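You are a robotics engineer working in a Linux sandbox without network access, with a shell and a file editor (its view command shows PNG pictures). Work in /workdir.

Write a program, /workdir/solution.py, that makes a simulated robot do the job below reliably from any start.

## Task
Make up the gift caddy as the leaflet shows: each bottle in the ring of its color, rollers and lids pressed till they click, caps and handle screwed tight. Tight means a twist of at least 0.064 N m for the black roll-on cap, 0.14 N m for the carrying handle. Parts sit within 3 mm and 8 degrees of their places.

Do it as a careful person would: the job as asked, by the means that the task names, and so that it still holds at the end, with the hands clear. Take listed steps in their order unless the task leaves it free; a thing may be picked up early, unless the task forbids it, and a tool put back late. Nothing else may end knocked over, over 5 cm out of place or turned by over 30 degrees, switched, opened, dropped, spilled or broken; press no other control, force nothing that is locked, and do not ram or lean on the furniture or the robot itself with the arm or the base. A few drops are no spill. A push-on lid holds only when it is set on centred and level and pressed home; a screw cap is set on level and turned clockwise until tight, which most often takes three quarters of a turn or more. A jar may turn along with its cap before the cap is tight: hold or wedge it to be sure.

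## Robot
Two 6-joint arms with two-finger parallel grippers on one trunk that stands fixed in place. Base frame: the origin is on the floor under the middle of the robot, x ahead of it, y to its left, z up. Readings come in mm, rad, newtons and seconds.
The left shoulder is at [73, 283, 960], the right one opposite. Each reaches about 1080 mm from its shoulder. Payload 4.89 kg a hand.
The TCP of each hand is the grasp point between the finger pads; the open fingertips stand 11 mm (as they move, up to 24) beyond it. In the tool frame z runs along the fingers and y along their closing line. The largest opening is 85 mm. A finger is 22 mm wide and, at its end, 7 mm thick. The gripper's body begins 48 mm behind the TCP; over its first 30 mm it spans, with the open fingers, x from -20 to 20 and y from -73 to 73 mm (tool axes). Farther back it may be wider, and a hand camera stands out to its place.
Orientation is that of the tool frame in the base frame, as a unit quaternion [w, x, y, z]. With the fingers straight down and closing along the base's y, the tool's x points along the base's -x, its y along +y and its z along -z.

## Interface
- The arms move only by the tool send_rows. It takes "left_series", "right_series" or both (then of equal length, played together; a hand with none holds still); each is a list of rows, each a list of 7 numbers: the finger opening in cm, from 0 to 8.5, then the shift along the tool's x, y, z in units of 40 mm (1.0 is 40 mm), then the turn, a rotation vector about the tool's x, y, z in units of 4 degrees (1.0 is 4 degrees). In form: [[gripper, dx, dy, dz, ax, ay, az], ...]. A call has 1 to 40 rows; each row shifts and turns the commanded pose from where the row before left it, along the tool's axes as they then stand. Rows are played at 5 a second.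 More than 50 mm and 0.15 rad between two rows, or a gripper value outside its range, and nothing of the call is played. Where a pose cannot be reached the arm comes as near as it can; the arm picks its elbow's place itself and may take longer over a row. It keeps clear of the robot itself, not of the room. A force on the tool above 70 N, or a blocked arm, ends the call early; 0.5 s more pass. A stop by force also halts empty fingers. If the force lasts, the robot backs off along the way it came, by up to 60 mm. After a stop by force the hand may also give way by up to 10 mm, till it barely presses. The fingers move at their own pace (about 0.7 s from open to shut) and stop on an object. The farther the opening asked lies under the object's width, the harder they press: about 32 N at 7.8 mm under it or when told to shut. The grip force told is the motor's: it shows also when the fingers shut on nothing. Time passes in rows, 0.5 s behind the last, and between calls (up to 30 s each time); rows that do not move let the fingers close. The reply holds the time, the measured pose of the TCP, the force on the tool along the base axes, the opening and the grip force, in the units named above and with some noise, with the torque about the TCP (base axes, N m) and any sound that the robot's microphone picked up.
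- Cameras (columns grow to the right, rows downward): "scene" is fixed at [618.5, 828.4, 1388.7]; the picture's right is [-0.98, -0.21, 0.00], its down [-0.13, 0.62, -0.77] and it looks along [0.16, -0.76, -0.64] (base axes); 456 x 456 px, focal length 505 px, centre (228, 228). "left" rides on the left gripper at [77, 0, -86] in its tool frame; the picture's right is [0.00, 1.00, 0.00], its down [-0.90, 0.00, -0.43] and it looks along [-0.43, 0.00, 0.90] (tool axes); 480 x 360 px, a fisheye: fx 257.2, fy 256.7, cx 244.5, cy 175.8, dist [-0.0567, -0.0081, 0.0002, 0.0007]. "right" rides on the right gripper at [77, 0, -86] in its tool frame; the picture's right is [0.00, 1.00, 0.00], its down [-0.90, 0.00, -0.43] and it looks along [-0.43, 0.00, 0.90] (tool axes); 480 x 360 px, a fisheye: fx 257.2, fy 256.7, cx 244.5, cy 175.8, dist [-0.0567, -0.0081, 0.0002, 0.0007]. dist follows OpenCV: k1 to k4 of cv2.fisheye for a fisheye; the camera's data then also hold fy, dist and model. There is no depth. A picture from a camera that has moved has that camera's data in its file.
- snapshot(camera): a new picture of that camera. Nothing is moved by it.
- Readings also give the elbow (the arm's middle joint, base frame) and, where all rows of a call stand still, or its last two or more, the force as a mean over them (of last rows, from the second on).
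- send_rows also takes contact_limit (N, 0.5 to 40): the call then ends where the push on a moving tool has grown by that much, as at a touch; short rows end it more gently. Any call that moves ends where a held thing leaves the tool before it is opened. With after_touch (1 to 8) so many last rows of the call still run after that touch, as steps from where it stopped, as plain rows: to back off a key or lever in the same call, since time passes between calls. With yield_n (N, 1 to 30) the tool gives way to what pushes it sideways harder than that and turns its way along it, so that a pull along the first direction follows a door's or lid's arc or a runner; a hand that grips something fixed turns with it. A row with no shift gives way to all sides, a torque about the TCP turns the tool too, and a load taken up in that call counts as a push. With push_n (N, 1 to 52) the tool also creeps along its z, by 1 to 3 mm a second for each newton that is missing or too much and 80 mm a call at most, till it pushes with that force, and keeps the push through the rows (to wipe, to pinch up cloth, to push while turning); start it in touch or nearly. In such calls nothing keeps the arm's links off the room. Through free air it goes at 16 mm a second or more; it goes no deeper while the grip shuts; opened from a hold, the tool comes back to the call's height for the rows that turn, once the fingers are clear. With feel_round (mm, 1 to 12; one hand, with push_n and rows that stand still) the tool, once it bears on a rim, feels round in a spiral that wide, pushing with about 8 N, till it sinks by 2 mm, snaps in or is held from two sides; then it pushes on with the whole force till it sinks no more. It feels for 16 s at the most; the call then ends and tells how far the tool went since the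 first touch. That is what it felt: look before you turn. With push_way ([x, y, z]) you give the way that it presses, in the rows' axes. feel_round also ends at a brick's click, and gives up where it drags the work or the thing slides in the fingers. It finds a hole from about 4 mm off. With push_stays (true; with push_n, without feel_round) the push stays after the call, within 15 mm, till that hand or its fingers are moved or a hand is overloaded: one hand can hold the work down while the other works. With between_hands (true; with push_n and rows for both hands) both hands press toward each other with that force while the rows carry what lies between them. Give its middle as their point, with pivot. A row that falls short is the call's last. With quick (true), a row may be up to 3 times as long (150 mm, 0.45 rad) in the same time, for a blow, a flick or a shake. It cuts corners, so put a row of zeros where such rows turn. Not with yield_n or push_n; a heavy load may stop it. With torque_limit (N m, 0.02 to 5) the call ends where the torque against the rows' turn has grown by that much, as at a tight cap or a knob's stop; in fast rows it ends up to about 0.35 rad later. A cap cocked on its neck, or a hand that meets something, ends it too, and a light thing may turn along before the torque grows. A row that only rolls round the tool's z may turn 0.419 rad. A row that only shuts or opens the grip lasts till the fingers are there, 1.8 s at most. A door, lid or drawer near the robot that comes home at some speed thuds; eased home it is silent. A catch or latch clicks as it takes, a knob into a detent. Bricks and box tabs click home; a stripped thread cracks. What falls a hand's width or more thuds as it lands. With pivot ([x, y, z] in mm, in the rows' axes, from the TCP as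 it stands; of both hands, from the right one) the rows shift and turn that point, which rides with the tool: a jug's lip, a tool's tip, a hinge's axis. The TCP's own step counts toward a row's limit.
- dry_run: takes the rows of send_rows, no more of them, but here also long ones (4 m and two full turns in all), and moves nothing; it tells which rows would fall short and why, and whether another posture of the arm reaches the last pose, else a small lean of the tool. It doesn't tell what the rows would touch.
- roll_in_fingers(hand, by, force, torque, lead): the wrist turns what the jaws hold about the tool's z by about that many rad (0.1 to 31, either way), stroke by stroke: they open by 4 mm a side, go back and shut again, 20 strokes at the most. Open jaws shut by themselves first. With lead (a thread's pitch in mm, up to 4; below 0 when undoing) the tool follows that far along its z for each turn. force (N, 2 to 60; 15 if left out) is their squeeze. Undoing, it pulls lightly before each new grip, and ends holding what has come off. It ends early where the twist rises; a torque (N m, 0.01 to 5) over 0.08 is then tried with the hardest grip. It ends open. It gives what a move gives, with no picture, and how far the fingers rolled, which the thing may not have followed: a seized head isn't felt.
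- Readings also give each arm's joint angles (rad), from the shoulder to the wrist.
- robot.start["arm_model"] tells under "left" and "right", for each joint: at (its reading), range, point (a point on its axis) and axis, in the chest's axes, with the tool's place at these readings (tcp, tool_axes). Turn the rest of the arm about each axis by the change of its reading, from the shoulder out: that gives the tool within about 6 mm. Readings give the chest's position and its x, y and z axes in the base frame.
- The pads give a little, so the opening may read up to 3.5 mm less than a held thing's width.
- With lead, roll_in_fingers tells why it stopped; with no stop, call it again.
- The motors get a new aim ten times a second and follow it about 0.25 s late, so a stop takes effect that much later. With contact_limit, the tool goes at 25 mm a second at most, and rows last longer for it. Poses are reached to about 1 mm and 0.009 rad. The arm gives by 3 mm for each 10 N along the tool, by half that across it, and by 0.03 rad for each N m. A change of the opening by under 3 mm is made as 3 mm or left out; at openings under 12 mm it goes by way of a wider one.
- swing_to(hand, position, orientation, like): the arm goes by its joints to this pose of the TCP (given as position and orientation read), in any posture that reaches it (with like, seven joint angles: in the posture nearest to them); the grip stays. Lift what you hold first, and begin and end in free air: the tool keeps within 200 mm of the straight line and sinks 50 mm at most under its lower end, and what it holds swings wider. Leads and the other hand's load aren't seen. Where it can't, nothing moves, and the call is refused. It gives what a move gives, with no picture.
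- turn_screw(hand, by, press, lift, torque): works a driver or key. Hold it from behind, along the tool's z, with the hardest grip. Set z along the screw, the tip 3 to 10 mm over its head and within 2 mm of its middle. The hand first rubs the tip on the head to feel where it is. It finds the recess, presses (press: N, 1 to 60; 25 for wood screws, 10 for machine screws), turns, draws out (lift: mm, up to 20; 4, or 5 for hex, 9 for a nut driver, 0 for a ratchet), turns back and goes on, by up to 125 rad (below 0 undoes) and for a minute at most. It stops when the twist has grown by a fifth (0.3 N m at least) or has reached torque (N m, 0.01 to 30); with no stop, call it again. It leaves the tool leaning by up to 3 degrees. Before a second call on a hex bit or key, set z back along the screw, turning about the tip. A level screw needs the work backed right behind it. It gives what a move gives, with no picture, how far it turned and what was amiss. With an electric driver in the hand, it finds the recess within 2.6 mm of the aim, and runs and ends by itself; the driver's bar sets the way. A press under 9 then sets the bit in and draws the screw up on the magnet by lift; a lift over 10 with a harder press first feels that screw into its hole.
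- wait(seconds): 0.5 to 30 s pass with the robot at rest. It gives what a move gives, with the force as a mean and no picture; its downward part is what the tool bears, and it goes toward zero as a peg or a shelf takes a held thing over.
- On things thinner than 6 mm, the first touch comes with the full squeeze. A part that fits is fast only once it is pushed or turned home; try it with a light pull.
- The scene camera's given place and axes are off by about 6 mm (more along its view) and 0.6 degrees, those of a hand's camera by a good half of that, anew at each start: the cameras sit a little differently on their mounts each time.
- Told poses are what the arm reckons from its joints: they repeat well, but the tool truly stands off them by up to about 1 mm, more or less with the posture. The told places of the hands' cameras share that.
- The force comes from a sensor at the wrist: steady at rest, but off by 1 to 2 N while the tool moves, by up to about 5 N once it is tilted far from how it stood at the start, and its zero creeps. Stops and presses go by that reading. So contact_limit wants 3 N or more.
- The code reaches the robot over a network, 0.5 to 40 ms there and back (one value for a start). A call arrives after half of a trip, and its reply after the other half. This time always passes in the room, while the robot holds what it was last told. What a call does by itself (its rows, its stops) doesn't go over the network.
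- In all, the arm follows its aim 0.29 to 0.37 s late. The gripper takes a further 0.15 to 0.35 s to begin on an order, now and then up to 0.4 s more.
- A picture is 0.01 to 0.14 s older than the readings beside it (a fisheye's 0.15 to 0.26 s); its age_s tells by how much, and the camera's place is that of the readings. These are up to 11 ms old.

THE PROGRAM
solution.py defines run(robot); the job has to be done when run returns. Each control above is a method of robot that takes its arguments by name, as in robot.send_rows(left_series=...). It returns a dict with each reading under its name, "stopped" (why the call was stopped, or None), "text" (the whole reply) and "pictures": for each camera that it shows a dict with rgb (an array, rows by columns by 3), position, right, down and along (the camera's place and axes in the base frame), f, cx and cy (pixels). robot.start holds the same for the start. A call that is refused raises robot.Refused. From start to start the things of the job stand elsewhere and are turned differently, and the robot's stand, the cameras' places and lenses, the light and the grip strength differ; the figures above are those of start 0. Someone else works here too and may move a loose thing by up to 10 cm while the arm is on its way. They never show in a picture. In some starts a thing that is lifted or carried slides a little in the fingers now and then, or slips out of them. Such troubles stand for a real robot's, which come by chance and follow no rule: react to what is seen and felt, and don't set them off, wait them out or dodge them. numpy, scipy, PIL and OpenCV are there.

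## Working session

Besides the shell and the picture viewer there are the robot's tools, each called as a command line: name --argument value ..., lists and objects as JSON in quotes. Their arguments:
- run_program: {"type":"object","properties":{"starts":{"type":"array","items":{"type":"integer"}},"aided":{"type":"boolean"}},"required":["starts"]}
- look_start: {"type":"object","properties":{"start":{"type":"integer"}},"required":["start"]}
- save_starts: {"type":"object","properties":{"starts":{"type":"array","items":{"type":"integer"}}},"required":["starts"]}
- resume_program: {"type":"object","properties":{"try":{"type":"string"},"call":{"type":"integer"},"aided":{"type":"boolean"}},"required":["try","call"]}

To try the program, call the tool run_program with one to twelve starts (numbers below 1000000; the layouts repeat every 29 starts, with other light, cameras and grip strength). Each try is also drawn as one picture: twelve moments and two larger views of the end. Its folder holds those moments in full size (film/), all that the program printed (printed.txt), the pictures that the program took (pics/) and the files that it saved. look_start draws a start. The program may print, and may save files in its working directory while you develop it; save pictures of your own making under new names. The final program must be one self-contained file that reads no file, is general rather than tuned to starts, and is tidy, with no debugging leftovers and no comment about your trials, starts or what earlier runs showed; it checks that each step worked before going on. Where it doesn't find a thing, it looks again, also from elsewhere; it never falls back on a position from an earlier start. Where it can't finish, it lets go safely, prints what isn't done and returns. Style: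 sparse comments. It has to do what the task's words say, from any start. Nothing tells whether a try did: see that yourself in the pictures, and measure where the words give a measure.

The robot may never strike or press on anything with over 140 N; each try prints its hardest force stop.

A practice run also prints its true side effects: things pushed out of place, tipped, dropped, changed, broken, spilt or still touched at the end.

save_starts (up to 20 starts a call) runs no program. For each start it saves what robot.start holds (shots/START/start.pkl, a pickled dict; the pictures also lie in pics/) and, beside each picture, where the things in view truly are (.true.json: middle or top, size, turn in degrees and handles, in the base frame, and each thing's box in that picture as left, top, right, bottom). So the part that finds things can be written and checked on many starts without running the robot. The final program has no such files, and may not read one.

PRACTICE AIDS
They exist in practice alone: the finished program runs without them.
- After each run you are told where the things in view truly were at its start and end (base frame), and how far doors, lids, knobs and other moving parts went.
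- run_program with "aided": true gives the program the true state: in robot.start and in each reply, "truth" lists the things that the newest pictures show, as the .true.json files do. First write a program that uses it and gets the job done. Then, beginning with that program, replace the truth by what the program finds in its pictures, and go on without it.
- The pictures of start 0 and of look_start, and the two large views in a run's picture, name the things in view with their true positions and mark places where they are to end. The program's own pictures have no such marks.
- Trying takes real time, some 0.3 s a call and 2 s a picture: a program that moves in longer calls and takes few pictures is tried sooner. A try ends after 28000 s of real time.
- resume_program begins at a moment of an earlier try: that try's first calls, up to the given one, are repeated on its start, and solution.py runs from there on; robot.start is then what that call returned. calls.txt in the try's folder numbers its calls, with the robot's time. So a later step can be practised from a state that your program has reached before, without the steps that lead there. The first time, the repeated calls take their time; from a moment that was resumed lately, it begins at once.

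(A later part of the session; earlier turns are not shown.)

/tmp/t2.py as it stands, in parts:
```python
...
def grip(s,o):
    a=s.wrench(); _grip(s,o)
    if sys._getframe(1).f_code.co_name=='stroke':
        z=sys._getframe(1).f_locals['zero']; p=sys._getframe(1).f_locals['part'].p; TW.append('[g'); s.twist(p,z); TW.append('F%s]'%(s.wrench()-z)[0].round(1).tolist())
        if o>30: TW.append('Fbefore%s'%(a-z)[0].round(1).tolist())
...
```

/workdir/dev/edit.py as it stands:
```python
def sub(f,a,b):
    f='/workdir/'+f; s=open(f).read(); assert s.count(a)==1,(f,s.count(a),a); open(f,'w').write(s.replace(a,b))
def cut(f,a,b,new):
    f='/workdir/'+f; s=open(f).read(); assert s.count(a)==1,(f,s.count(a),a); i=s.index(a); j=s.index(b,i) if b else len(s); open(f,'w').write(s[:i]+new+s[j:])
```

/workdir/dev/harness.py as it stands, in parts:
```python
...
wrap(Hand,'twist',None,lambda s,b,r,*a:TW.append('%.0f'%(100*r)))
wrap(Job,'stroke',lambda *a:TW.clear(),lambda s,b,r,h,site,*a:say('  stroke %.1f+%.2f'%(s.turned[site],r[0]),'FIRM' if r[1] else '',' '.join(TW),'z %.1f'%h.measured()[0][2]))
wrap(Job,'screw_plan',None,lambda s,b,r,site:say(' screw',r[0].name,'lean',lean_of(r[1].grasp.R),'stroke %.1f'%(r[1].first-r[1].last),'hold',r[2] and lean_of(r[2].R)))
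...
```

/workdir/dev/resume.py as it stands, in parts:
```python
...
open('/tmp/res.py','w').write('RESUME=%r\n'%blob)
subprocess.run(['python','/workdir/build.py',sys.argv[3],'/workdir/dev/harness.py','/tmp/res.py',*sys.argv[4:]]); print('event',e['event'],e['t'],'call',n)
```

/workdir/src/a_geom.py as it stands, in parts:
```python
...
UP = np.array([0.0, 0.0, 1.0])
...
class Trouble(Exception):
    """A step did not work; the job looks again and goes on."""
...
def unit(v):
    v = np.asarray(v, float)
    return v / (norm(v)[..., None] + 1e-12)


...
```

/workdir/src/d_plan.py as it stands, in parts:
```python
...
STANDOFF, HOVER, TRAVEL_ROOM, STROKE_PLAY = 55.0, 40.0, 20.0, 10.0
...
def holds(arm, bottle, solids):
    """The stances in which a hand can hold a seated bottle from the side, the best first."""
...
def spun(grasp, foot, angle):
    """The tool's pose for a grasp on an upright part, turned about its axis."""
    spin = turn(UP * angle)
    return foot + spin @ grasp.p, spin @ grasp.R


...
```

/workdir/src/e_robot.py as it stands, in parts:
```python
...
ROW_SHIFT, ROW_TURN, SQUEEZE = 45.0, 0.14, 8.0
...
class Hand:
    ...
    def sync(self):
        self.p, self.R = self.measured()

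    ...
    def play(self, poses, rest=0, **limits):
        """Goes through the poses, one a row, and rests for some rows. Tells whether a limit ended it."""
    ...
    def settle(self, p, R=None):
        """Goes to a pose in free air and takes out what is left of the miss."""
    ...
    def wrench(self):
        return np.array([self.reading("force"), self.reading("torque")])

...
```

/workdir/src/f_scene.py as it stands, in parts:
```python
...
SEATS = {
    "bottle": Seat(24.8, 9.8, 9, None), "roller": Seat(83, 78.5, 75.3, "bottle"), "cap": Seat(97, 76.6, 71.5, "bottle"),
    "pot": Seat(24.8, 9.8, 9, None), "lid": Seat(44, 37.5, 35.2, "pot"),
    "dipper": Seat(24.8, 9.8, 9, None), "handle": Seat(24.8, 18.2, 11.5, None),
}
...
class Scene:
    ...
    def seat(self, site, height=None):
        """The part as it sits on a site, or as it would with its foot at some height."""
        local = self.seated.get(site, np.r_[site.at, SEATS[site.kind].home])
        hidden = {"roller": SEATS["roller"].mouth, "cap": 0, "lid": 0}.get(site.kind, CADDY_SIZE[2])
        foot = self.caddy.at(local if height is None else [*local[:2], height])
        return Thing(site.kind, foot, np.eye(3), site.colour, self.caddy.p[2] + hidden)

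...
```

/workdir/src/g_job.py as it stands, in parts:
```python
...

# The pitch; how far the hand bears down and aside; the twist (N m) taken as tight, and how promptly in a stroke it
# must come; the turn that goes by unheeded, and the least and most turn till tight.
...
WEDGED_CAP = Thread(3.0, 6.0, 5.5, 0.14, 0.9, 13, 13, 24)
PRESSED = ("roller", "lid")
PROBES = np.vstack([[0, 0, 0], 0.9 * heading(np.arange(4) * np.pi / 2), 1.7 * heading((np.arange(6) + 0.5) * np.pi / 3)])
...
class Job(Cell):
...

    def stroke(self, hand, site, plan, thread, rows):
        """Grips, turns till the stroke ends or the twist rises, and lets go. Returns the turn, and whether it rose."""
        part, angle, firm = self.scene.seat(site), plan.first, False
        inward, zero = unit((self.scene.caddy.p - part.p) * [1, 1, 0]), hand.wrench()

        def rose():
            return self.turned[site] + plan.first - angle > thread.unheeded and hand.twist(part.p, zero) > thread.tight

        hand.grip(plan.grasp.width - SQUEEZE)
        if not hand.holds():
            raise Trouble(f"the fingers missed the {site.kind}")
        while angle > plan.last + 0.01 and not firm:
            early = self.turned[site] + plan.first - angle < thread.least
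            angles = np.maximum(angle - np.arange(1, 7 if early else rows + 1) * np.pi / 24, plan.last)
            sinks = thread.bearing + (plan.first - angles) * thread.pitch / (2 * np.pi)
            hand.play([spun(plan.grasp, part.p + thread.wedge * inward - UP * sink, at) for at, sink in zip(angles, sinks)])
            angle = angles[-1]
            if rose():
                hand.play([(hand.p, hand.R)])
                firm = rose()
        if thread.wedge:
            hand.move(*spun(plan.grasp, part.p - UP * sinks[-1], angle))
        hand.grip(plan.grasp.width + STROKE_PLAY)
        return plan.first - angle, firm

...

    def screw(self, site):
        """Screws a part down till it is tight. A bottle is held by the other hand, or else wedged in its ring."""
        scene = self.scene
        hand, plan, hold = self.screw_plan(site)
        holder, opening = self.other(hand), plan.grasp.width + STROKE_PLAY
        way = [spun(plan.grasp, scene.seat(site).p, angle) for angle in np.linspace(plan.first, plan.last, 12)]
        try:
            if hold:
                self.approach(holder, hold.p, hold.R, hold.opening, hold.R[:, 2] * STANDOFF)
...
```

```bash
cd /workdir/dev && export OPENBLAS_NUM_THREADS=1 && python - <<'E'
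from edit import *
cut('src/g_job.py','    def stroke(','    def screw(self','''    def stroke(self, hand, site, plan, thread, stop, rows):
        """Grips, turns till the stroke ends or the torque has risen by the stop, and lets go.

        Returns the turn, the twist that went with letting go, and the sensor's drift that stayed.
        """
        foot, angle, zero = self.scene.seat(site).p, plan.first, hand.wrench()
        inward = unit((self.scene.caddy.p - foot) * [1, 1, 0])
        hand.grip(plan.grasp.width - SQUEEZE)
        if not hand.holds():
            raise Trouble(f"the fingers missed the {site.kind}")
        while angle > plan.last + 0.01:
            early = self.turned[site] + plan.first - angle < thread.least
            angles = np.maximum(angle - np.arange(1, 7 if early else rows + 1) * np.pi / 24, plan.last)
            sinks = thread.bearing + (plan.first - angles) * thread.pitch / (2 * np.pi)
            hand.play([spun(plan.grasp, foot + thread.wedge * inward - UP * sink, at) for at, sink in zip(angles, sinks)])
            angle = angles[-1]
            if hand.twist(foot, zero) > stop:
                break
        hand.play([(hand.p, hand.R)])
        loaded = hand.wrench()
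        hand.grip(plan.grasp.width + STROKE_PLAY)
        return plan.first - angle, -hand.twist(foot, loaded), hand.twist(foot, zero)

    def tighten(self, hand, site, plan, thread):
        """Strokes on till the part is tight, and tells whether it got so."""
        seated, twist, drift = self.scene.seated[site], 0, 0
        while self.turned[site] < thread.most:
            swept, twist, drift = self.stroke(hand, site, plan, thread, thread.tight + 0.04 + max(drift, 0),
                                              1 if twist > thread.tight / 2 else 2)
            self.turned[site] += swept
            if twist > thread.tight and (self.turned[site] > thread.least or not thread.wedge):
                return True
            seated[2] = max(seated[2] - swept * thread.pitch / (2 * np.pi), SEATS[site.kind].home)
            way = [spun(plan.grasp, self.scene.seat(site).p, angle)
                   for angle in np.linspace(plan.first - swept, plan.first, 2 + int(swept / 0.3))]
            hand.play(way, quick=True)
            hand.sync()
            hand.settle(*way[-1])
        self.turned[site] = thread.most / 2
        return False

''')
cut('src/g_job.py','# The pitch; how far','PRESSED =','''# The pitch, how far the hand bears down and aside, the twist (N m) taken as tight, and the least and most turn till then.
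Thread = namedtuple("Thread", "pitch bearing wedge tight least most")
THREADS = {"cap": Thread(3.0, 1.2, 0, 0.13, 5, 20), "handle": Thread(1.25, 2.5, 0, 0.21, 18, 50)}
WEDGED_CAP = Thread(3.0, 6.5, 5.5, 0.09, 12, 24)
''')
sub('dev/harness.py',"'FIRM' if r[1] else '',","'twist %.2f drift %.2f'%r[1:],")
E
sleep 200; tail -2 t3.log; cat evalnet.py
```

```text
10700 0.90 82 224 129 141 75 339 208 84 41 201 69 198 88 86 101 98 78 116 151
11794 77 205 118 136 69 301 175 77 38 192 62 186 85 82 96 89 75 114 139
from fitall import *
from review import undump
net=pickle.load(open(sys.argv[1],'rb'))
for s in map(int,sys.argv[2:]):
    D,M,V,out,tb,merits,tm=fit_start(s,net); F=pickle.load(open(f'fits/{s}.pkl','rb')); T=undump(F['things']); txt=[]; errs=[]
    for t in T:
        c=[o for o in out if o.kind==t.kind]
        if not c: txt.append('no '+t.kind); continue
        o=min(c,key=lambda o:norm(o.middle-t.middle)); e=o.middle-t.middle
        a=np.degrees(np.arccos(np.clip(o.axis@t.axis,-1,1)) if t.kind in PARTS else norm(turn_of(o.R@t.R.T))); errs.append(norm(e))
        if norm(e)>(2 if t.kind!='leaflet' else 8) or a>(20 if t.kind in PARTS else 1.5): txt.append(f'{t.kind}{T.index(t)} e{norm(e):.1f} a{a:.0f}')
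        if t.kind=='bottle' and t.colour!=o.colour: txt.append('COLOUR')
    print(s,'t%.0f/%.0f'%tm,'med %.2f'%np.median(errs),{k:[float(v) for v in m] for k,m in merits.items() if len(m)!=COUNT[k] or min(m)<.7},'; '.join(txt),flush=True)
```

```bash
cd /workdir; ls; ls dev; wc -l src/*; cat build.py; ps aux | grep python | head
```

```text
__pycache__
build.py
cal006.pkl
cal1.py
cam.py
collect1.py
dev
ds
pics
prof.py
runs
shots
show.py
solution.py
src
start0
v
xl.py
boot.py
bundle.py
cal0.pkl
cal0.py
cap4.py
captest.py
closest.py
data.py
e0.log
e1.log
edit.py
evalnet.py
f0.log
f1.log
fake.out
fake.py
fit2.py
fitall.py
fits
fits_a
fits_b
fix1.py
fix2.py
fix3.py
harness.py
label.py
lib.py
m2.log
m3.log
meanview.py
mk0.py
mk1.py
mk2.py
net0.pkl
net1.pkl
net2.pkl
net3.pkl
padfit.py
plantest.py
refine.py
replay.py
resid.py
resume.py
review.py
rollerkeys.pkl
showds.py
t1.log
t2.log
t3.log
tips.py
topview.py
train.py
      0 src/__pycache__
    171 src/a_geom.py
    106 src/b_things.py
    325 src/c_vision.py
    317 src/d_plan.py
    141 src/e_robot.py
    195 src/f_scene.py
    650 src/g_job.py
   1905 total
import sys,glob,pickle,lzma,base64,numpy as np
net=pickle.load(open(sys.argv[1],'rb')); raw=b''
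for W,b in net:
    sc=(np.abs(W).max(0)/127+1e-12).astype('<f4'); raw+=np.array(W.shape,'<u2').tobytes()+sc.tobytes()+b.astype('<f4').tobytes()+np.rint(W/sc).astype('i1').tobytes()
t=base64.b85encode(lzma.compress(raw,preset=9)).decode()
src='\n\n'.join(open(f).read() for f in sorted(glob.glob('/workdir/src/[a-y]_*.py')))
src+='\n\n# The weights of the net in segment().\nWEIGHTS = """\n'+'\n'.join(t[i:i+120] for i in range(0,len(t),120))+'\n"""\n'
for extra in sys.argv[2:]: src+='\n'+(open(extra).read() if extra.endswith('.py') else extra)+'\n'
open('/workdir/solution.py','w').write(src); print(len(src))
agent     7560  0.0  0.0   4320  2624 ?        S    22:56   0:00 grep pythonwc: src/__pycache__: Is a directory
```

```bash
cd /workdir; cat src/g_job.py
```

```text
# ---------------------------------------------------------------- moving and looking

SLIM = 20.0
AROUND = np.arange(12) * np.pi / 6


def sights(elevation, *azimuths):
    """Directions from which to look at something."""
    return heading(np.array(azimuths, float)) * np.cos(rad(elevation)) + UP * np.sin(rad(elevation))


def azimuth(vector):
    return np.arctan2(vector[1], vector[0])


class Cell:
    """The two hands over the table."""

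    def __init__(self, robot):
        self.link, net = Link(robot), unpack(WEIGHTS)
        self.hands = [Hand(self.link, name, net) for name in HANDS]
        right = self.hands[1].body()
        self.scene = Scene((right[:, 1] - right[:, 3]).min() - TRAVEL_ROOM - 5)

    def other(self, hand):
        return self.hands[hand is self.hands[0]]

    def travel(self, hand, p, R, opening=None, then=(), shove=True):
        """Takes a hand to a pose. The other makes room for the way there, and for the poses that follow."""
        other = self.other(hand)
        for last in (False, True) if shove and not other.busy else (True,):
            if last or gap(hand.body((p, R), *then), other.body()) > TRAVEL_ROOM - 5:
                legs = route(hand.arm, (hand.p, hand.R), (p, R), hand.shape(opening), self.scene.solids(), other.body())
                if legs is not None:
                    hand.opening = hand.opening if opening is None else opening
                    return hand.follow(legs)
            if not last:
                self.park_all(other, hand)
        raise Trouble(f"the {hand.name} hand has no free way")

    def park(self, hand):
        self.travel(hand, np.array([480, SIDE[hand.name] * 330, 1060.0]), downward(), shove=False)

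    def park_all(self, hand, blocker):
        """Parks a hand, and before it the other if that is in the way."""
        try:
            self.park(hand)
        except Trouble:
            self.park(blocker)
            self.park(hand)

    def vantage(self, hand, target, wanted, distances, earlier=(), others=None, floor=CRUISE - 15):
        """A free pose for looking at a target from about one of the wanted directions, but not as before."""
        p, R, eye, q = lookouts(hand.arm, target, [*distances, 1.25 * max(distances), 1.6 * max(distances)])
        sight, now = unit(eye - target), hand.arm.joints(hand.p, hand.R)[0]
        cost = 4 * (1 - (sight @ wanted.T).max(1)) + norm(eye - target) / 70 + 0.2 * abs(q - now).max(1)
        for view in earlier:
            cost += 8 * np.maximum(sight @ unit(view.eye - target) - 0.7, 0)
        solids, best = self.scene.solids(), None
        for batch in np.array_split(np.argsort(cost), len(cost) // 30 + 1):
            if not len(batch) or best and best[0] < cost[batch[0]]:
                break
            balls = carry(hand_balls(SLIM), p[batch], R[batch])
            clear = np.minimum(room(balls, solids, others), room(hand.arm.balls(q[batch]), solids, others))
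            line = target + sight[batch, None] * np.arange(32, min(distances) - 10, 8)[:, None]
            hidden = room(np.concatenate([line, np.zeros_like(line[..., :1])], -1), solids, others) < 3
            free = (clear > TRAVEL_ROOM) & ((balls[..., 2] - balls[..., 3]).min(1) > floor)
            costs = np.where(free, cost[batch] + 2 * hidden, np.inf)
            if costs.min() < (best[0] if best else np.inf):
                best = costs.min(), batch[costs.argmin()]
        if not best:
            raise Trouble(f"the {hand.name} hand has no place to look from")
        return p[best[1]], R[best[1]]

    def look_at(self, hand, target, wanted, distances, earlier=(), others=None, floor=CRUISE - 15):
        other = self.other(hand)
        if others is None and (other.busy or other.load):
            others = other.body()
        self.travel(hand, *self.vantage(hand, target, wanted, distances, earlier, others, floor), SLIM, shove=others is None)
        return hand.look()

    def sweep(self, turned=0.0):
        """Looks over the whole table, each hand over its own half."""
        for hand in self.hands:
            side = SIDE[hand.name]
            for x, y, bearing in ((700, 420, -150), (830, 440, -100), (950, 350, 180), (930, 150, 150),
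                                  (820, 240, 100), (700, 180, 160)):
                try:
                    yield self.look_at(hand, np.array([x, side * y, TABLE + 15]),
                                       sights(62, side * rad(bearing) + turned), (230, 270, 320))
                except Trouble:
                    continue

    def circle(self, hand, count, distances=(220, 260, 310), elevation=58):
        """Views of the caddy from several sides."""
        views = []
        for _ in range(count):
            with suppress(Trouble):
                views.append(self.look_at(hand, self.scene.caddy.at([0, 0, 35]), sights(elevation, *AROUND), distances, views))
        if not views:
            raise Trouble("the caddy cannot be looked at")
        return views

    def survey(self, turned=0.0):
        """Finds everything on the table, and how the cameras truly sit."""
        scene, pictures = self.scene, self.link.robot.start["pictures"]
        views = list(self.sweep(turned))
        scene.find_caddy(views)
        close = [view for hand in self.hands[::-1] for view in self.circle(hand, 3)]
        scene.find_caddy(close)
        priors = {scene.caddy: ON_TABLE, **{hand.mount: MOUNT for hand in self.hands}}
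        pairs = [(scene.caddy, view) for view in close + facing(scene.caddy.p, views)]
        for hand in self.hands:
            view = hand.view(pictures[hand.name])
            for pad in hand.first_pads:
                priors[pad] = FIXED
                pairs.append((pad, view))
        adjust(priors, pairs, (12, 9, 7, 5, 3, 2, 2))
        if agreement(scene.caddy, close) < 0.6:
            raise Trouble("the cameras do not agree on the caddy")
        scene.survey(views + close)

    def regain_caddy(self):
        hand = min(self.hands, key=lambda hand: bool(hand.load))
        views = self.circle(hand, 3, (280, 330, 380))
        self.scene.find_caddy(views)
        self.scene.refresh(views)

    def withdraw(self, hand):
        """Gets a hand out from among the things, up or back, whichever has more room."""
        hand.sync()
        if hand.load and not hand.holds():
            hand.load = None
        if hand.p[2] > CRUISE + 90:
            return
        solids, balls = self.scene.solids(), hand.shape()
        ends = [hand.p + way * HOVER * far for far in (1, 0.5) for way in (UP, -hand.R[:, 2], unit(UP - hand.R[:, 2]))]
        ends = [end for end in ends if hand.arm.joints(end, hand.R)[1] > -0.03]
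        if ends:
            hand.move(max(ends, key=lambda end: room(carry(balls, end, hand.R), solids, self.other(hand).body())),
                      step=5, rest=1, contact_limit=25)
            hand.sync()


# ---------------------------------------------------------------- the job

# The pitch, how far the hand bears down and aside, the twist (N m) taken as tight, and the least and most turn till then.
Thread = namedtuple("Thread", "pitch bearing wedge tight least most")
THREADS = {"cap": Thread(3.0, 1.2, 0, 0.13, 5, 20), "handle": Thread(1.25, 2.5, 0, 0.21, 18, 50)}
WEDGED_CAP = Thread(3.0, 6.5, 5.5, 0.09, 12, 24)
PRESSED = ("roller", "lid")
PROBES = np.vstack([[0, 0, 0], 0.9 * heading(np.arange(4) * np.pi / 2), 1.7 * heading((np.arange(6) + 0.5) * np.pi / 3)])
STEPS = 14


def title(site):
    return " ".join(filter(None, (site.colour, site.kind)))


def held_slack(R, shift=4.0, tilt=0.2):
    """How firmly the pose of a part between the pads is known."""
    axes = block_diag(R, R)
    return axes @ np.diag(np.array([shift, 0.05, shift, 0.005, tilt, 0.005]) ** -2.0) @ axes.T


class Job(Cell):
    def __init__(self, robot):
        super().__init__(robot)
        self.done, self.clicked, self.turned, self.steps = set(), set(), {}, Counter()

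    def suits(self, part, site):
        return part.kind == site.kind and (part.kind != "bottle" or part.colour == site.colour)

    def seat_station(self, hand, site, solids, choice=None):
        seat = SEATS[site.kind]
        return Station(hand.arm, self.scene.seat(site, seat.release), solids, choice, rise=seat.mouth - seat.release + 25)

    def direct(self, part, site, solids, limit):
        """The best hand and plan for taking a part straight to its site."""
        best = None
        for hand in self.hands:
            here = Station(hand.arm, part, solids)
            if here.least.min() < limit and (plan := best_plan(here, self.seat_station(hand, site, solids), limit=limit)):
                best, limit = (plan, hand, part), plan.cost
        return best

    def layovers(self, hand, part, site):
        """Poses in which to put a part down, with the cost of taking it on to its site from there."""
        solids, found = self.scene.solids(part), []
        centre = np.array([740, SIDE[hand.name] * 230])
        for spot in self.scene.spots(part, centre):
            for pose in resting_poses(part, spot):
                if room(skin(pose) + [0, 0, 5, 0], solids) > 2.5:
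                    onward = site and self.direct(pose, site, solids, 7)
                    found.append(((onward[0].cost if onward else 9) + 0.7 * (pose.axis[2] < 0.5), pose))
        return sorted(found, key=lambda option: option[0])

    def indirect(self, part, site):
        """The best hand and plan for taking a part to a place from which it can go on."""
        solids, best, limit = self.scene.solids(part), None, 24.0
        for hand in sorted(self.hands, key=lambda hand: -SIDE[hand.name] * part.p[1]):
            here = Station(hand.arm, part, solids)
            if best or not (alone := best_plan(here)):
                continue
            for onward, pose in self.layovers(hand, part, site):
                if onward + alone.cost + 0.5 < limit and (
                        plan := best_plan(here, Station(hand.arm, pose, solids), limit=limit - onward)):
                    best, limit = (plan, hand, part), plan.cost + onward
        return best

    def choose(self, parts, site):
        """The plan, hand and part with which to go on. A part in the way is moved first."""
        best, limit = None, 5.6
        for part in parts if site else ():
            if option := self.direct(part, site, self.scene.solids(part), limit):
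                best, limit = option, option[0].cost
        for part in parts:
            best = best or self.indirect(part, site)
        for part in parts if site else ():
            for other in sorted(self.scene.loose, key=lambda other: norm(other.middle - part.middle))[1:4]:
                solids = self.scene.solids(part, other)
                if not best and any(best_plan(Station(hand.arm, part, solids)) for hand in self.hands):
                    best = self.indirect(other, None)
        if not best:
            raise Trouble(f"no grasp reaches the {parts[0].kind}")
        return best

    def find(self, site):
        """The loose parts that suit a site. If none is known, it looks for them."""
        views, looks = [], itertools.chain(self.sweep(), self.sweep(np.pi / 2), self.sweep(np.pi))
        while not (parts := [part for part in self.scene.loose if self.suits(part, site)]):
            more = list(itertools.islice(looks, 6))
            if not more:
                raise Trouble(f"no {title(site)} was found")
            views += more
            self.scene.track_caddy(facing(self.scene.caddy.p, views) or views)
            self.scene.refresh(views)
        return parts

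    def fetch(self, site):
        """Looks closely at a part for the site and picks it up."""
        scene = self.scene
        _, hand, part = self.choose(self.find(site), site)
        onward, bearing, views = site if self.suits(part, site) else None, azimuth(part.axis), []
        for _ in range(2):
            wanted = sights(50, *bearing + (AROUND if abs(part.axis[2]) > 0.9 else
                                            np.array([0.6, -0.6, np.pi + 0.6, np.pi - 0.6])))
            views.append(self.look_at(hand, part.middle, wanted, (165, 190, 230), views))
        scene.boards = [fit(board, views, slack((1, 1, 1e-3), 1e-5, 0.01), (6, 4, 3))
                        if norm(board.p - part.p) < 220 else board for board in scene.boards]
        for _ in range(3):
            kind, middle = part.kind, part.middle
            part = scene.examine(part, views)
            scene.refresh(views, middle)
            if not part:
                raise Trouble(f"the {kind} is not where it was")
            if onward and not self.suits(part, site):
                raise Trouble("the bottle has another colour")
            (_, grasp, (stance, *_)), hand, part = self.choose([part], onward)
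            self.travel(hand, stance.p - stance.R[:, 2] * STANDOFF, stance.R, stance.opening,
                        [(stance.p, stance.R), (stance.p + UP * HOVER, stance.R)])
            views.append(hand.look())
            seen = rested(fit(part.moved(part.p, part.R), views), views)
            good, count = support(seen, views[-1])
            if good < 0.3 * count - 3:
                del scene.loose[part]
                raise Trouble(f"the {kind} is not where it was")
            swing = np.cross(part.axis, seen.axis)
            if norm(seen.middle - part.middle) + norm(swing) * 12 < 3.5:
                del scene.loose[part]
                scene.loose[seen] = 1.0
                p = seen.middle + turn(swing) @ (stance.p - part.middle)
                return self.pick(hand, seen, p, turn(swing) @ stance.R, grasp.width)
        raise Trouble(f"the pose of the {part.kind} stays unclear")

    def pick(self, hand, part, p, R, width):
        opening = hand.opening
        hand.settle(p - R[:, 2] * 32, R)
        if hand.move(p, R, step=4, rest=1, contact_limit=5):
            if norm(hand.p - p) > 3:
                raise Trouble(f"the fingers met something on the way to the {part.kind}")
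            hand.move(hand.p + UP * 0.8)
        hand.grip(width - SQUEEZE)
        if not hand.holds():
            hand.grip(opening)
            raise Trouble(f"the fingers missed the {part.kind}")
        hand.take(part)
        hand.misses = 0
        del self.scene.loose[part]
        if abs(hand.load.axis[1]) < 0.3:
            hand.load = hand.load.moved(hand.load.p * [1, 0, 1], upright(unit(hand.load.axis * [1, 0, 1])))
        if hand.move(hand.p + UP * HOVER, step=5, rest=2, contact_limit=15):
            raise Trouble(f"the {part.kind} is caught")
        hand.sync()
        self.read_load(hand, hand.look())
        return hand

    def read_load(self, hand, view):
        """Measures how the load sits between the fingers; it may have slid or turned."""
        part, R = hand.carried(), hand.measured()[1]
        prior = held_slack(R) if abs(hand.load.axis[1]) < 0.1 else slack(3, 0.2)
        tries = [part.moved(part.p, part.R)]
< truncated lines 303-355 >
...t.moved(views[1].mount.p, views[1].mount.R)
        priors = {part: held_slack(hand.R), scene.caddy: slack((2, 2, 0.1), 1e-4, 0.02), views[1].mount: slack(0.4, 0.001)}
        if host.kind:
            below = scene.seat(host)
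            priors[below] = slack((0.3, 0.3, 0.05), 1e-3)
        adjust(priors, [(thing, view) for thing in priors if thing.kind != "mount" for view in views], (5, 4, 3, 2, 2))
        if agreement(part, views) > 0.5:
            hand.take(part)
        if host.kind and agreement(below, views) > 0.5:
            offset = scene.caddy.local(below.p)[:2] - site.at
            scene.seated[host][:2] = site.at + offset / max(1, norm(offset) / 0.7)
        return scene.seat(host if host.kind else site).p * [1, 1, 0]

    def probe(self, hand, p, R, depth):
        """Lowers the load from just over its seat. If it meets a rim, it comes back up."""
        hand.move(p, R, rest=2)
        free = hand.push()
        if not hand.move(p - UP * 4.5, R, step=1.5, rest=3, contact_limit=22) and hand.push() < free + 2.5:
            hand.move(p - UP * depth, R, step=2, rest=2, contact_limit=7)
            if hand.measured()[0][2] < p[2] - depth + 3:
                return True
        hand.move(p, R, step=5)
        return False

    def insert(self, hand, site, stance):
        """Sets the load into its seat while the other hand watches, and lets go."""
        scene, seat, watcher = self.scene, SEATS[site.kind], self.other(hand)

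        def over(height):
            return self.aim(hand, target + UP * (scene.caddy.p[2] + height), UP, stance.R)

        target = scene.seat(site).p * [1, 1, 0]
        way = [over(seat.mouth + 25), over(seat.release), (stance.p - stance.R[:, 2] * STANDOFF, stance.R)]
        bearing = azimuth(stance.p + stance.R @ CAMERA_AT - target)
        look = (scene.seat(site, seat.mouth).p, sights(30, *bearing + rad([70, -70, 115, -115])), (160, 190, 230))
        self.travel(hand, *way[0], then=way[1:])
        self.look_at(watcher, *look, others=hand.body(*way), floor=TABLE + 45)
        for height in (seat.mouth + 5, seat.mouth + 2):
            target = self.gauge(hand, site, [hand.look(), watcher.look()])
            p, R = over(height)
            if norm(p - hand.p) > 45 or hand.arm.joints(p, R)[1] < 0:
                raise Trouble(f"the {site.kind} has shifted in the fingers")
            if norm((p - hand.p)[:2]) > 3:
                hand.settle(p + UP * (hand.p - p)[2], R)
            hand.settle(p, R)
        hand.misses += 1
        clicks = self.link.clicks
        if not any(self.probe(hand, p + aside, R, seat.mouth + 2 - seat.release) for aside in PROBES):
            raise Trouble(f"the {site.kind} does not find its seat")
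        scene.seated[site] = np.r_[scene.caddy.local(target)[:2], min(seat.release - 0.5, seat.home + 6)]
        self.turned[site] = 0.0
        self.let_go(hand, stance.opening)
        if self.link.clicks > clicks:
            self.clicked.add(site)
        self.confirm(site, [hand.look(), watcher.look()], seat.release - 1)

    def confirm(self, site, views, height, play=3.0):
        """Makes sure that a part sits on its site with its foot at about some height, and returns the height seen."""
        scene, views = self.scene, list(views)
        for last in (False, True):
            scene.track_caddy(views)
            due = scene.seat(site, height)
            seen = fit(scene.seat(site, height), views, slack((1, 1, 2), 0.03), (8, 6, 4, 3, 2))
            off = seen.middle - due.middle
            if agreement(seen, views) > 0.45 and norm(off[:2]) < 2.5 and abs(off[2]) < play and seen.axis[2] > 0.99:
                return height + off[2]
            for hand in self.hands * (not last):
                with suppress(Trouble):
                    views.append(self.look_at(hand, due.middle, sights(40, *AROUND), (170, 200, 240), views))
        del scene.seated[site]
        self.done.discard(site)
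        self.clicked.discard(site)
        scene.refresh(views, due.middle, 200)
        raise Trouble(f"the {title(site)} does not sit in its place")

    def bring(self, site):
        hand = next((hand for hand in self.hands if hand.load), None) or self.fetch(site)
        if not self.suits(hand.load, site):
            return self.put_down(hand, None)
        stance = self.seat_station(hand, site, self.scene.solids(), [grasp_of(hand.load, hand.width)]).stance(0)
        if stance and hand.misses < 2:
            self.insert(hand, site, stance)
        else:
            self.put_down(hand, site)

    def press(self, site):
        """Presses a part home with the shut fingertips, step by step, till it clicks."""
        part, solids = self.scene.seat(site, SEATS[site.kind].home), self.scene.solids(site)
        plans = [(plan.cost + 0.002 * norm(hand.p - part.p), plan.stances[0], hand) for hand in self.hands
                 if (plan := best_plan(Station(hand.arm, part, solids, presses(site.kind))))]
        if not plans:
            raise Trouble(f"no hand can press the {site.kind}")
        _, (_, p, R, _), hand = min(plans, key=lambda option: option[0])
        self.travel(hand, p + UP * 30, R, 0, [(p, R)])
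        hand.settle(p + UP * 16, R)
        free, clicks, force = hand.push(), self.link.clicks, 0
        if hand.move(p + UP * 4.5, R, step=2.5, rest=3, contact_limit=5) or hand.push() > free + 3:
            self.withdraw(hand)
            self.confirm(site, [hand.look()], SEATS[site.kind].home)
            raise Trouble(f"the {site.kind} stands too high")
        while force < (20 if site in self.clicked else 48):
            hand.move(hand.p - UP * (3 if force < 35 else 1.5), rest=3)
            force = hand.push() - free
            if self.link.clicks > clicks:
                self.clicked.add(site)
            if hand.measured()[0][2] < p[2] - 4:
                break
        low = hand.measured()[0][2] - p[2]
        hand.move(p + UP * 30, R, step=10, rest=2)
        hand.sync()
        if abs(low) > 3 or site not in self.clicked:
            self.confirm(site, [hand.look()], SEATS[site.kind].home)
            raise Trouble(f"the {site.kind} has not clicked")
        self.scene.seated[site][2] = SEATS[site.kind].home
        self.done.add(site)

    def screw_plan(self, site):
        """The hand and strokes for screwing, and for a cap the stance in which the other hand holds the bottle."""
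        scene, best, limit = self.scene, None, np.inf
        bottle = site._replace(kind="bottle")
        for hand in self.hands:
            holder = self.other(hand)
            stances = holds(holder.arm, scene.seat(bottle), scene.solids(bottle)) if site.kind == "cap" else []
            bodies = itertools.chain([None], (holder.body((hold.p, hold.R), opening=hold.opening) for hold in stances))
            plans = strokes(hand.arm, scene.seat(site), scene.solids(site), bodies)
            for count, (hold, plan) in enumerate(zip([None, *stances], plans)):
                if (cost := plan.cost + (hold.cost if hold else 12 * (site.kind == "cap"))) < limit:
                    best, limit = (hand, plan, hold), cost
                if limit < 2 + count / 15 or not (hold or plan.grasp):
                    break
        if not best:
            raise Trouble(f"no hand can turn the {site.kind}")
        return best

    def approach(self, hand, p, R, opening, way):
        """Brings the open fingers round something in the caddy, allowing for what their own camera sees."""
        local = self.scene.caddy.local(p)
        self.travel(hand, p - way, R, opening, [(p, R)])
        if not self.scene.track_caddy([hand.look()]):
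            raise CaddyMoved
        p = self.scene.caddy.at(local)
        hand.settle(p - way * 0.8, R)
        if hand.move(p, R, step=4, rest=2, contact_limit=5):
            raise Trouble("the fingers met something in the caddy")

    def stroke(self, hand, site, plan, thread, stop, rows):
        """Grips, turns till the stroke ends or the torque has risen by the stop, and lets go.

        Returns the turn, the twist that went with letting go, and the sensor's drift that stayed.
        """
        foot, angle, zero = self.scene.seat(site).p, plan.first, hand.wrench()
        inward = unit((self.scene.caddy.p - foot) * [1, 1, 0])
        hand.grip(plan.grasp.width - SQUEEZE)
        if not hand.holds():
            raise Trouble(f"the fingers missed the {site.kind}")
        while angle > plan.last + 0.01:
            early = self.turned[site] + plan.first - angle < thread.least
            angles = np.maximum(angle - np.arange(1, 7 if early else rows + 1) * np.pi / 24, plan.last)
            sinks = thread.bearing + (plan.first - angles) * thread.pitch / (2 * np.pi)
            hand.play([spun(plan.grasp, foot + thread.wedge * inward - UP * sink, at) for at, sink in zip(angles, sinks)])
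            angle = angles[-1]
            if hand.twist(foot, zero) > stop:
                break
        hand.play([(hand.p, hand.R)])
        loaded = hand.wrench()
        hand.grip(plan.grasp.width + STROKE_PLAY)
        return plan.first - angle, -hand.twist(foot, loaded), hand.twist(foot, zero)

    def tighten(self, hand, site, plan, thread):
        """Strokes on till the part is tight, and tells whether it got so."""
        seated, twist, drift = self.scene.seated[site], 0, 0
        while self.turned[site] < thread.most:
            swept, twist, drift = self.stroke(hand, site, plan, thread, thread.tight + 0.04 + max(drift, 0),
                                              1 if twist > thread.tight / 2 else 2)
            self.turned[site] += swept
            if twist > thread.tight and (self.turned[site] > thread.least or not thread.wedge):
                return True
            seated[2] = max(seated[2] - swept * thread.pitch / (2 * np.pi), SEATS[site.kind].home)
            way = [spun(plan.grasp, self.scene.seat(site).p, angle)
                   for angle in np.linspace(plan.first - swept, plan.first, 2 + int(swept / 0.3))]
            hand.play(way, quick=True)
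            hand.sync()
            hand.settle(*way[-1])
        self.turned[site] = thread.most / 2
        return False

    def screw(self, site):
        """Screws a part down till it is tight. A bottle is held by the other hand, or else wedged in its ring."""
        scene = self.scene
        hand, plan, hold = self.screw_plan(site)
        holder, opening = self.other(hand), plan.grasp.width + STROKE_PLAY
        way = [spun(plan.grasp, scene.seat(site).p, angle) for angle in np.linspace(plan.first, plan.last, 12)]
        try:
            if hold:
                self.approach(holder, hold.p, hold.R, hold.opening, hold.R[:, 2] * STANDOFF)
                holder.busy = True
                holder.grip(hold.opening - STROKE_PLAY - SQUEEZE)
                if not holder.holds():
                    raise Trouble("the fingers missed the bottle")
            elif gap(hand.body(*way), holder.body()) < TRAVEL_ROOM:
                self.park_all(holder, hand)
            self.approach(hand, *spun(plan.grasp, scene.seat(site).p, plan.first), opening, -UP * HOVER)
            tight = self.tighten(hand, site, plan, WEDGED_CAP if site.kind == "cap" and not hold else THREADS[site.kind])
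        finally:
            for each, width in ((hand, opening), (holder, hold and hold.opening)):
                if width and each.holds():
                    each.grip(width)
            holder.busy = False
        hand.move(hand.p + UP * HOVER, step=10, rest=2)
        hand.sync()
        if hold:
            self.let_go(holder, hold.opening)
        else:
            self.look_at(holder, scene.seat(site).middle, sights(30, *AROUND), (190, 230), others=hand.body())
        views = [hand.look(), holder.look()]
        height = self.confirm(site, views, SEATS[site.kind].home + 2, 5)
        if not tight or height > SEATS[site.kind].home + 1.8:
            raise Trouble(f"the {site.kind} is not screwed home")
        scene.seated[site][2] = SEATS[site.kind].home
        self.done.add(site)

    def advance(self, site):
        if site not in self.scene.seated:
            self.bring(site)
        elif site.kind in PRESSED:
            self.press(site)
        elif site.kind in THREADS:
            self.screw(site)
        else:
            self.done.add(site)

    def recover(self, trouble):
        print(f"{trouble}; trying again")
        for hand in self.hands:
            with suppress(Trouble):
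                self.withdraw(hand)
        if isinstance(trouble, CaddyMoved):
            with suppress(Trouble):
                self.regain_caddy()

    def next_site(self, kind):
        """Of the open sites of a kind, one that is begun, or else the one that has been tried least."""
        sites = [site for i, site in enumerate(SITES) if site.kind == kind and site not in self.done
                 and self.steps[site] < STEPS and all(other in self.done for other in SITES[:i] if other.at == site.at)]
        begun = [site for site in sites if site in self.scene.seated
                 or any(hand.load and self.suits(hand.load, site) for hand in self.hands)]
        return min(begun or sites, key=lambda site: self.steps[site] // 3, default=None)

    def attempt(self, step, *arguments):
        try:
            step(*arguments)
            return True
        except (Trouble, np.linalg.LinAlgError) as trouble:
            self.recover(trouble)
            return False

    def audit(self):
        """Looks at the finished parts once more. What no longer sits in its place is open again."""
        views = [view for hand in self.hands for view in self.circle(hand, 2, (230, 270, 310), 40)]
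        if not self.scene.track_caddy(views):
            raise CaddyMoved
        for site in SITES:
            if site in self.done and site.kind in ("cap", "lid", "dipper", "handle"):
                self.attempt(self.confirm, site, views, SEATS[site.kind].home)

    def assemble(self):
        for kind in PARTS:
            while site := self.next_site(kind):
                self.steps[site] += 1
                self.attempt(self.advance, site)

    def work(self):
        if any(self.attempt(self.survey, turned) for turned in (0, 0.7, 1.4)):
            self.assemble()
            any(self.attempt(self.audit) for _ in range(2))
            self.assemble()

    def finish(self):
        """Puts down what is still held, takes the hands clear and tells what is not done."""
        for hand in self.hands:
            with suppress(Trouble):
                if hand.load:
                    self.put_down(hand, None)
        for hand in self.hands:
            with suppress(Trouble):
                self.park_all(hand, self.other(hand))
        missing = [title(site) for site in SITES if site not in self.done]
        print("Not done: " + ", ".join(missing) if missing else "The caddy is made up.")


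def run(robot):
    job = Job(robot)
    try:
        job.work()
    finally:
        job.finish()
```

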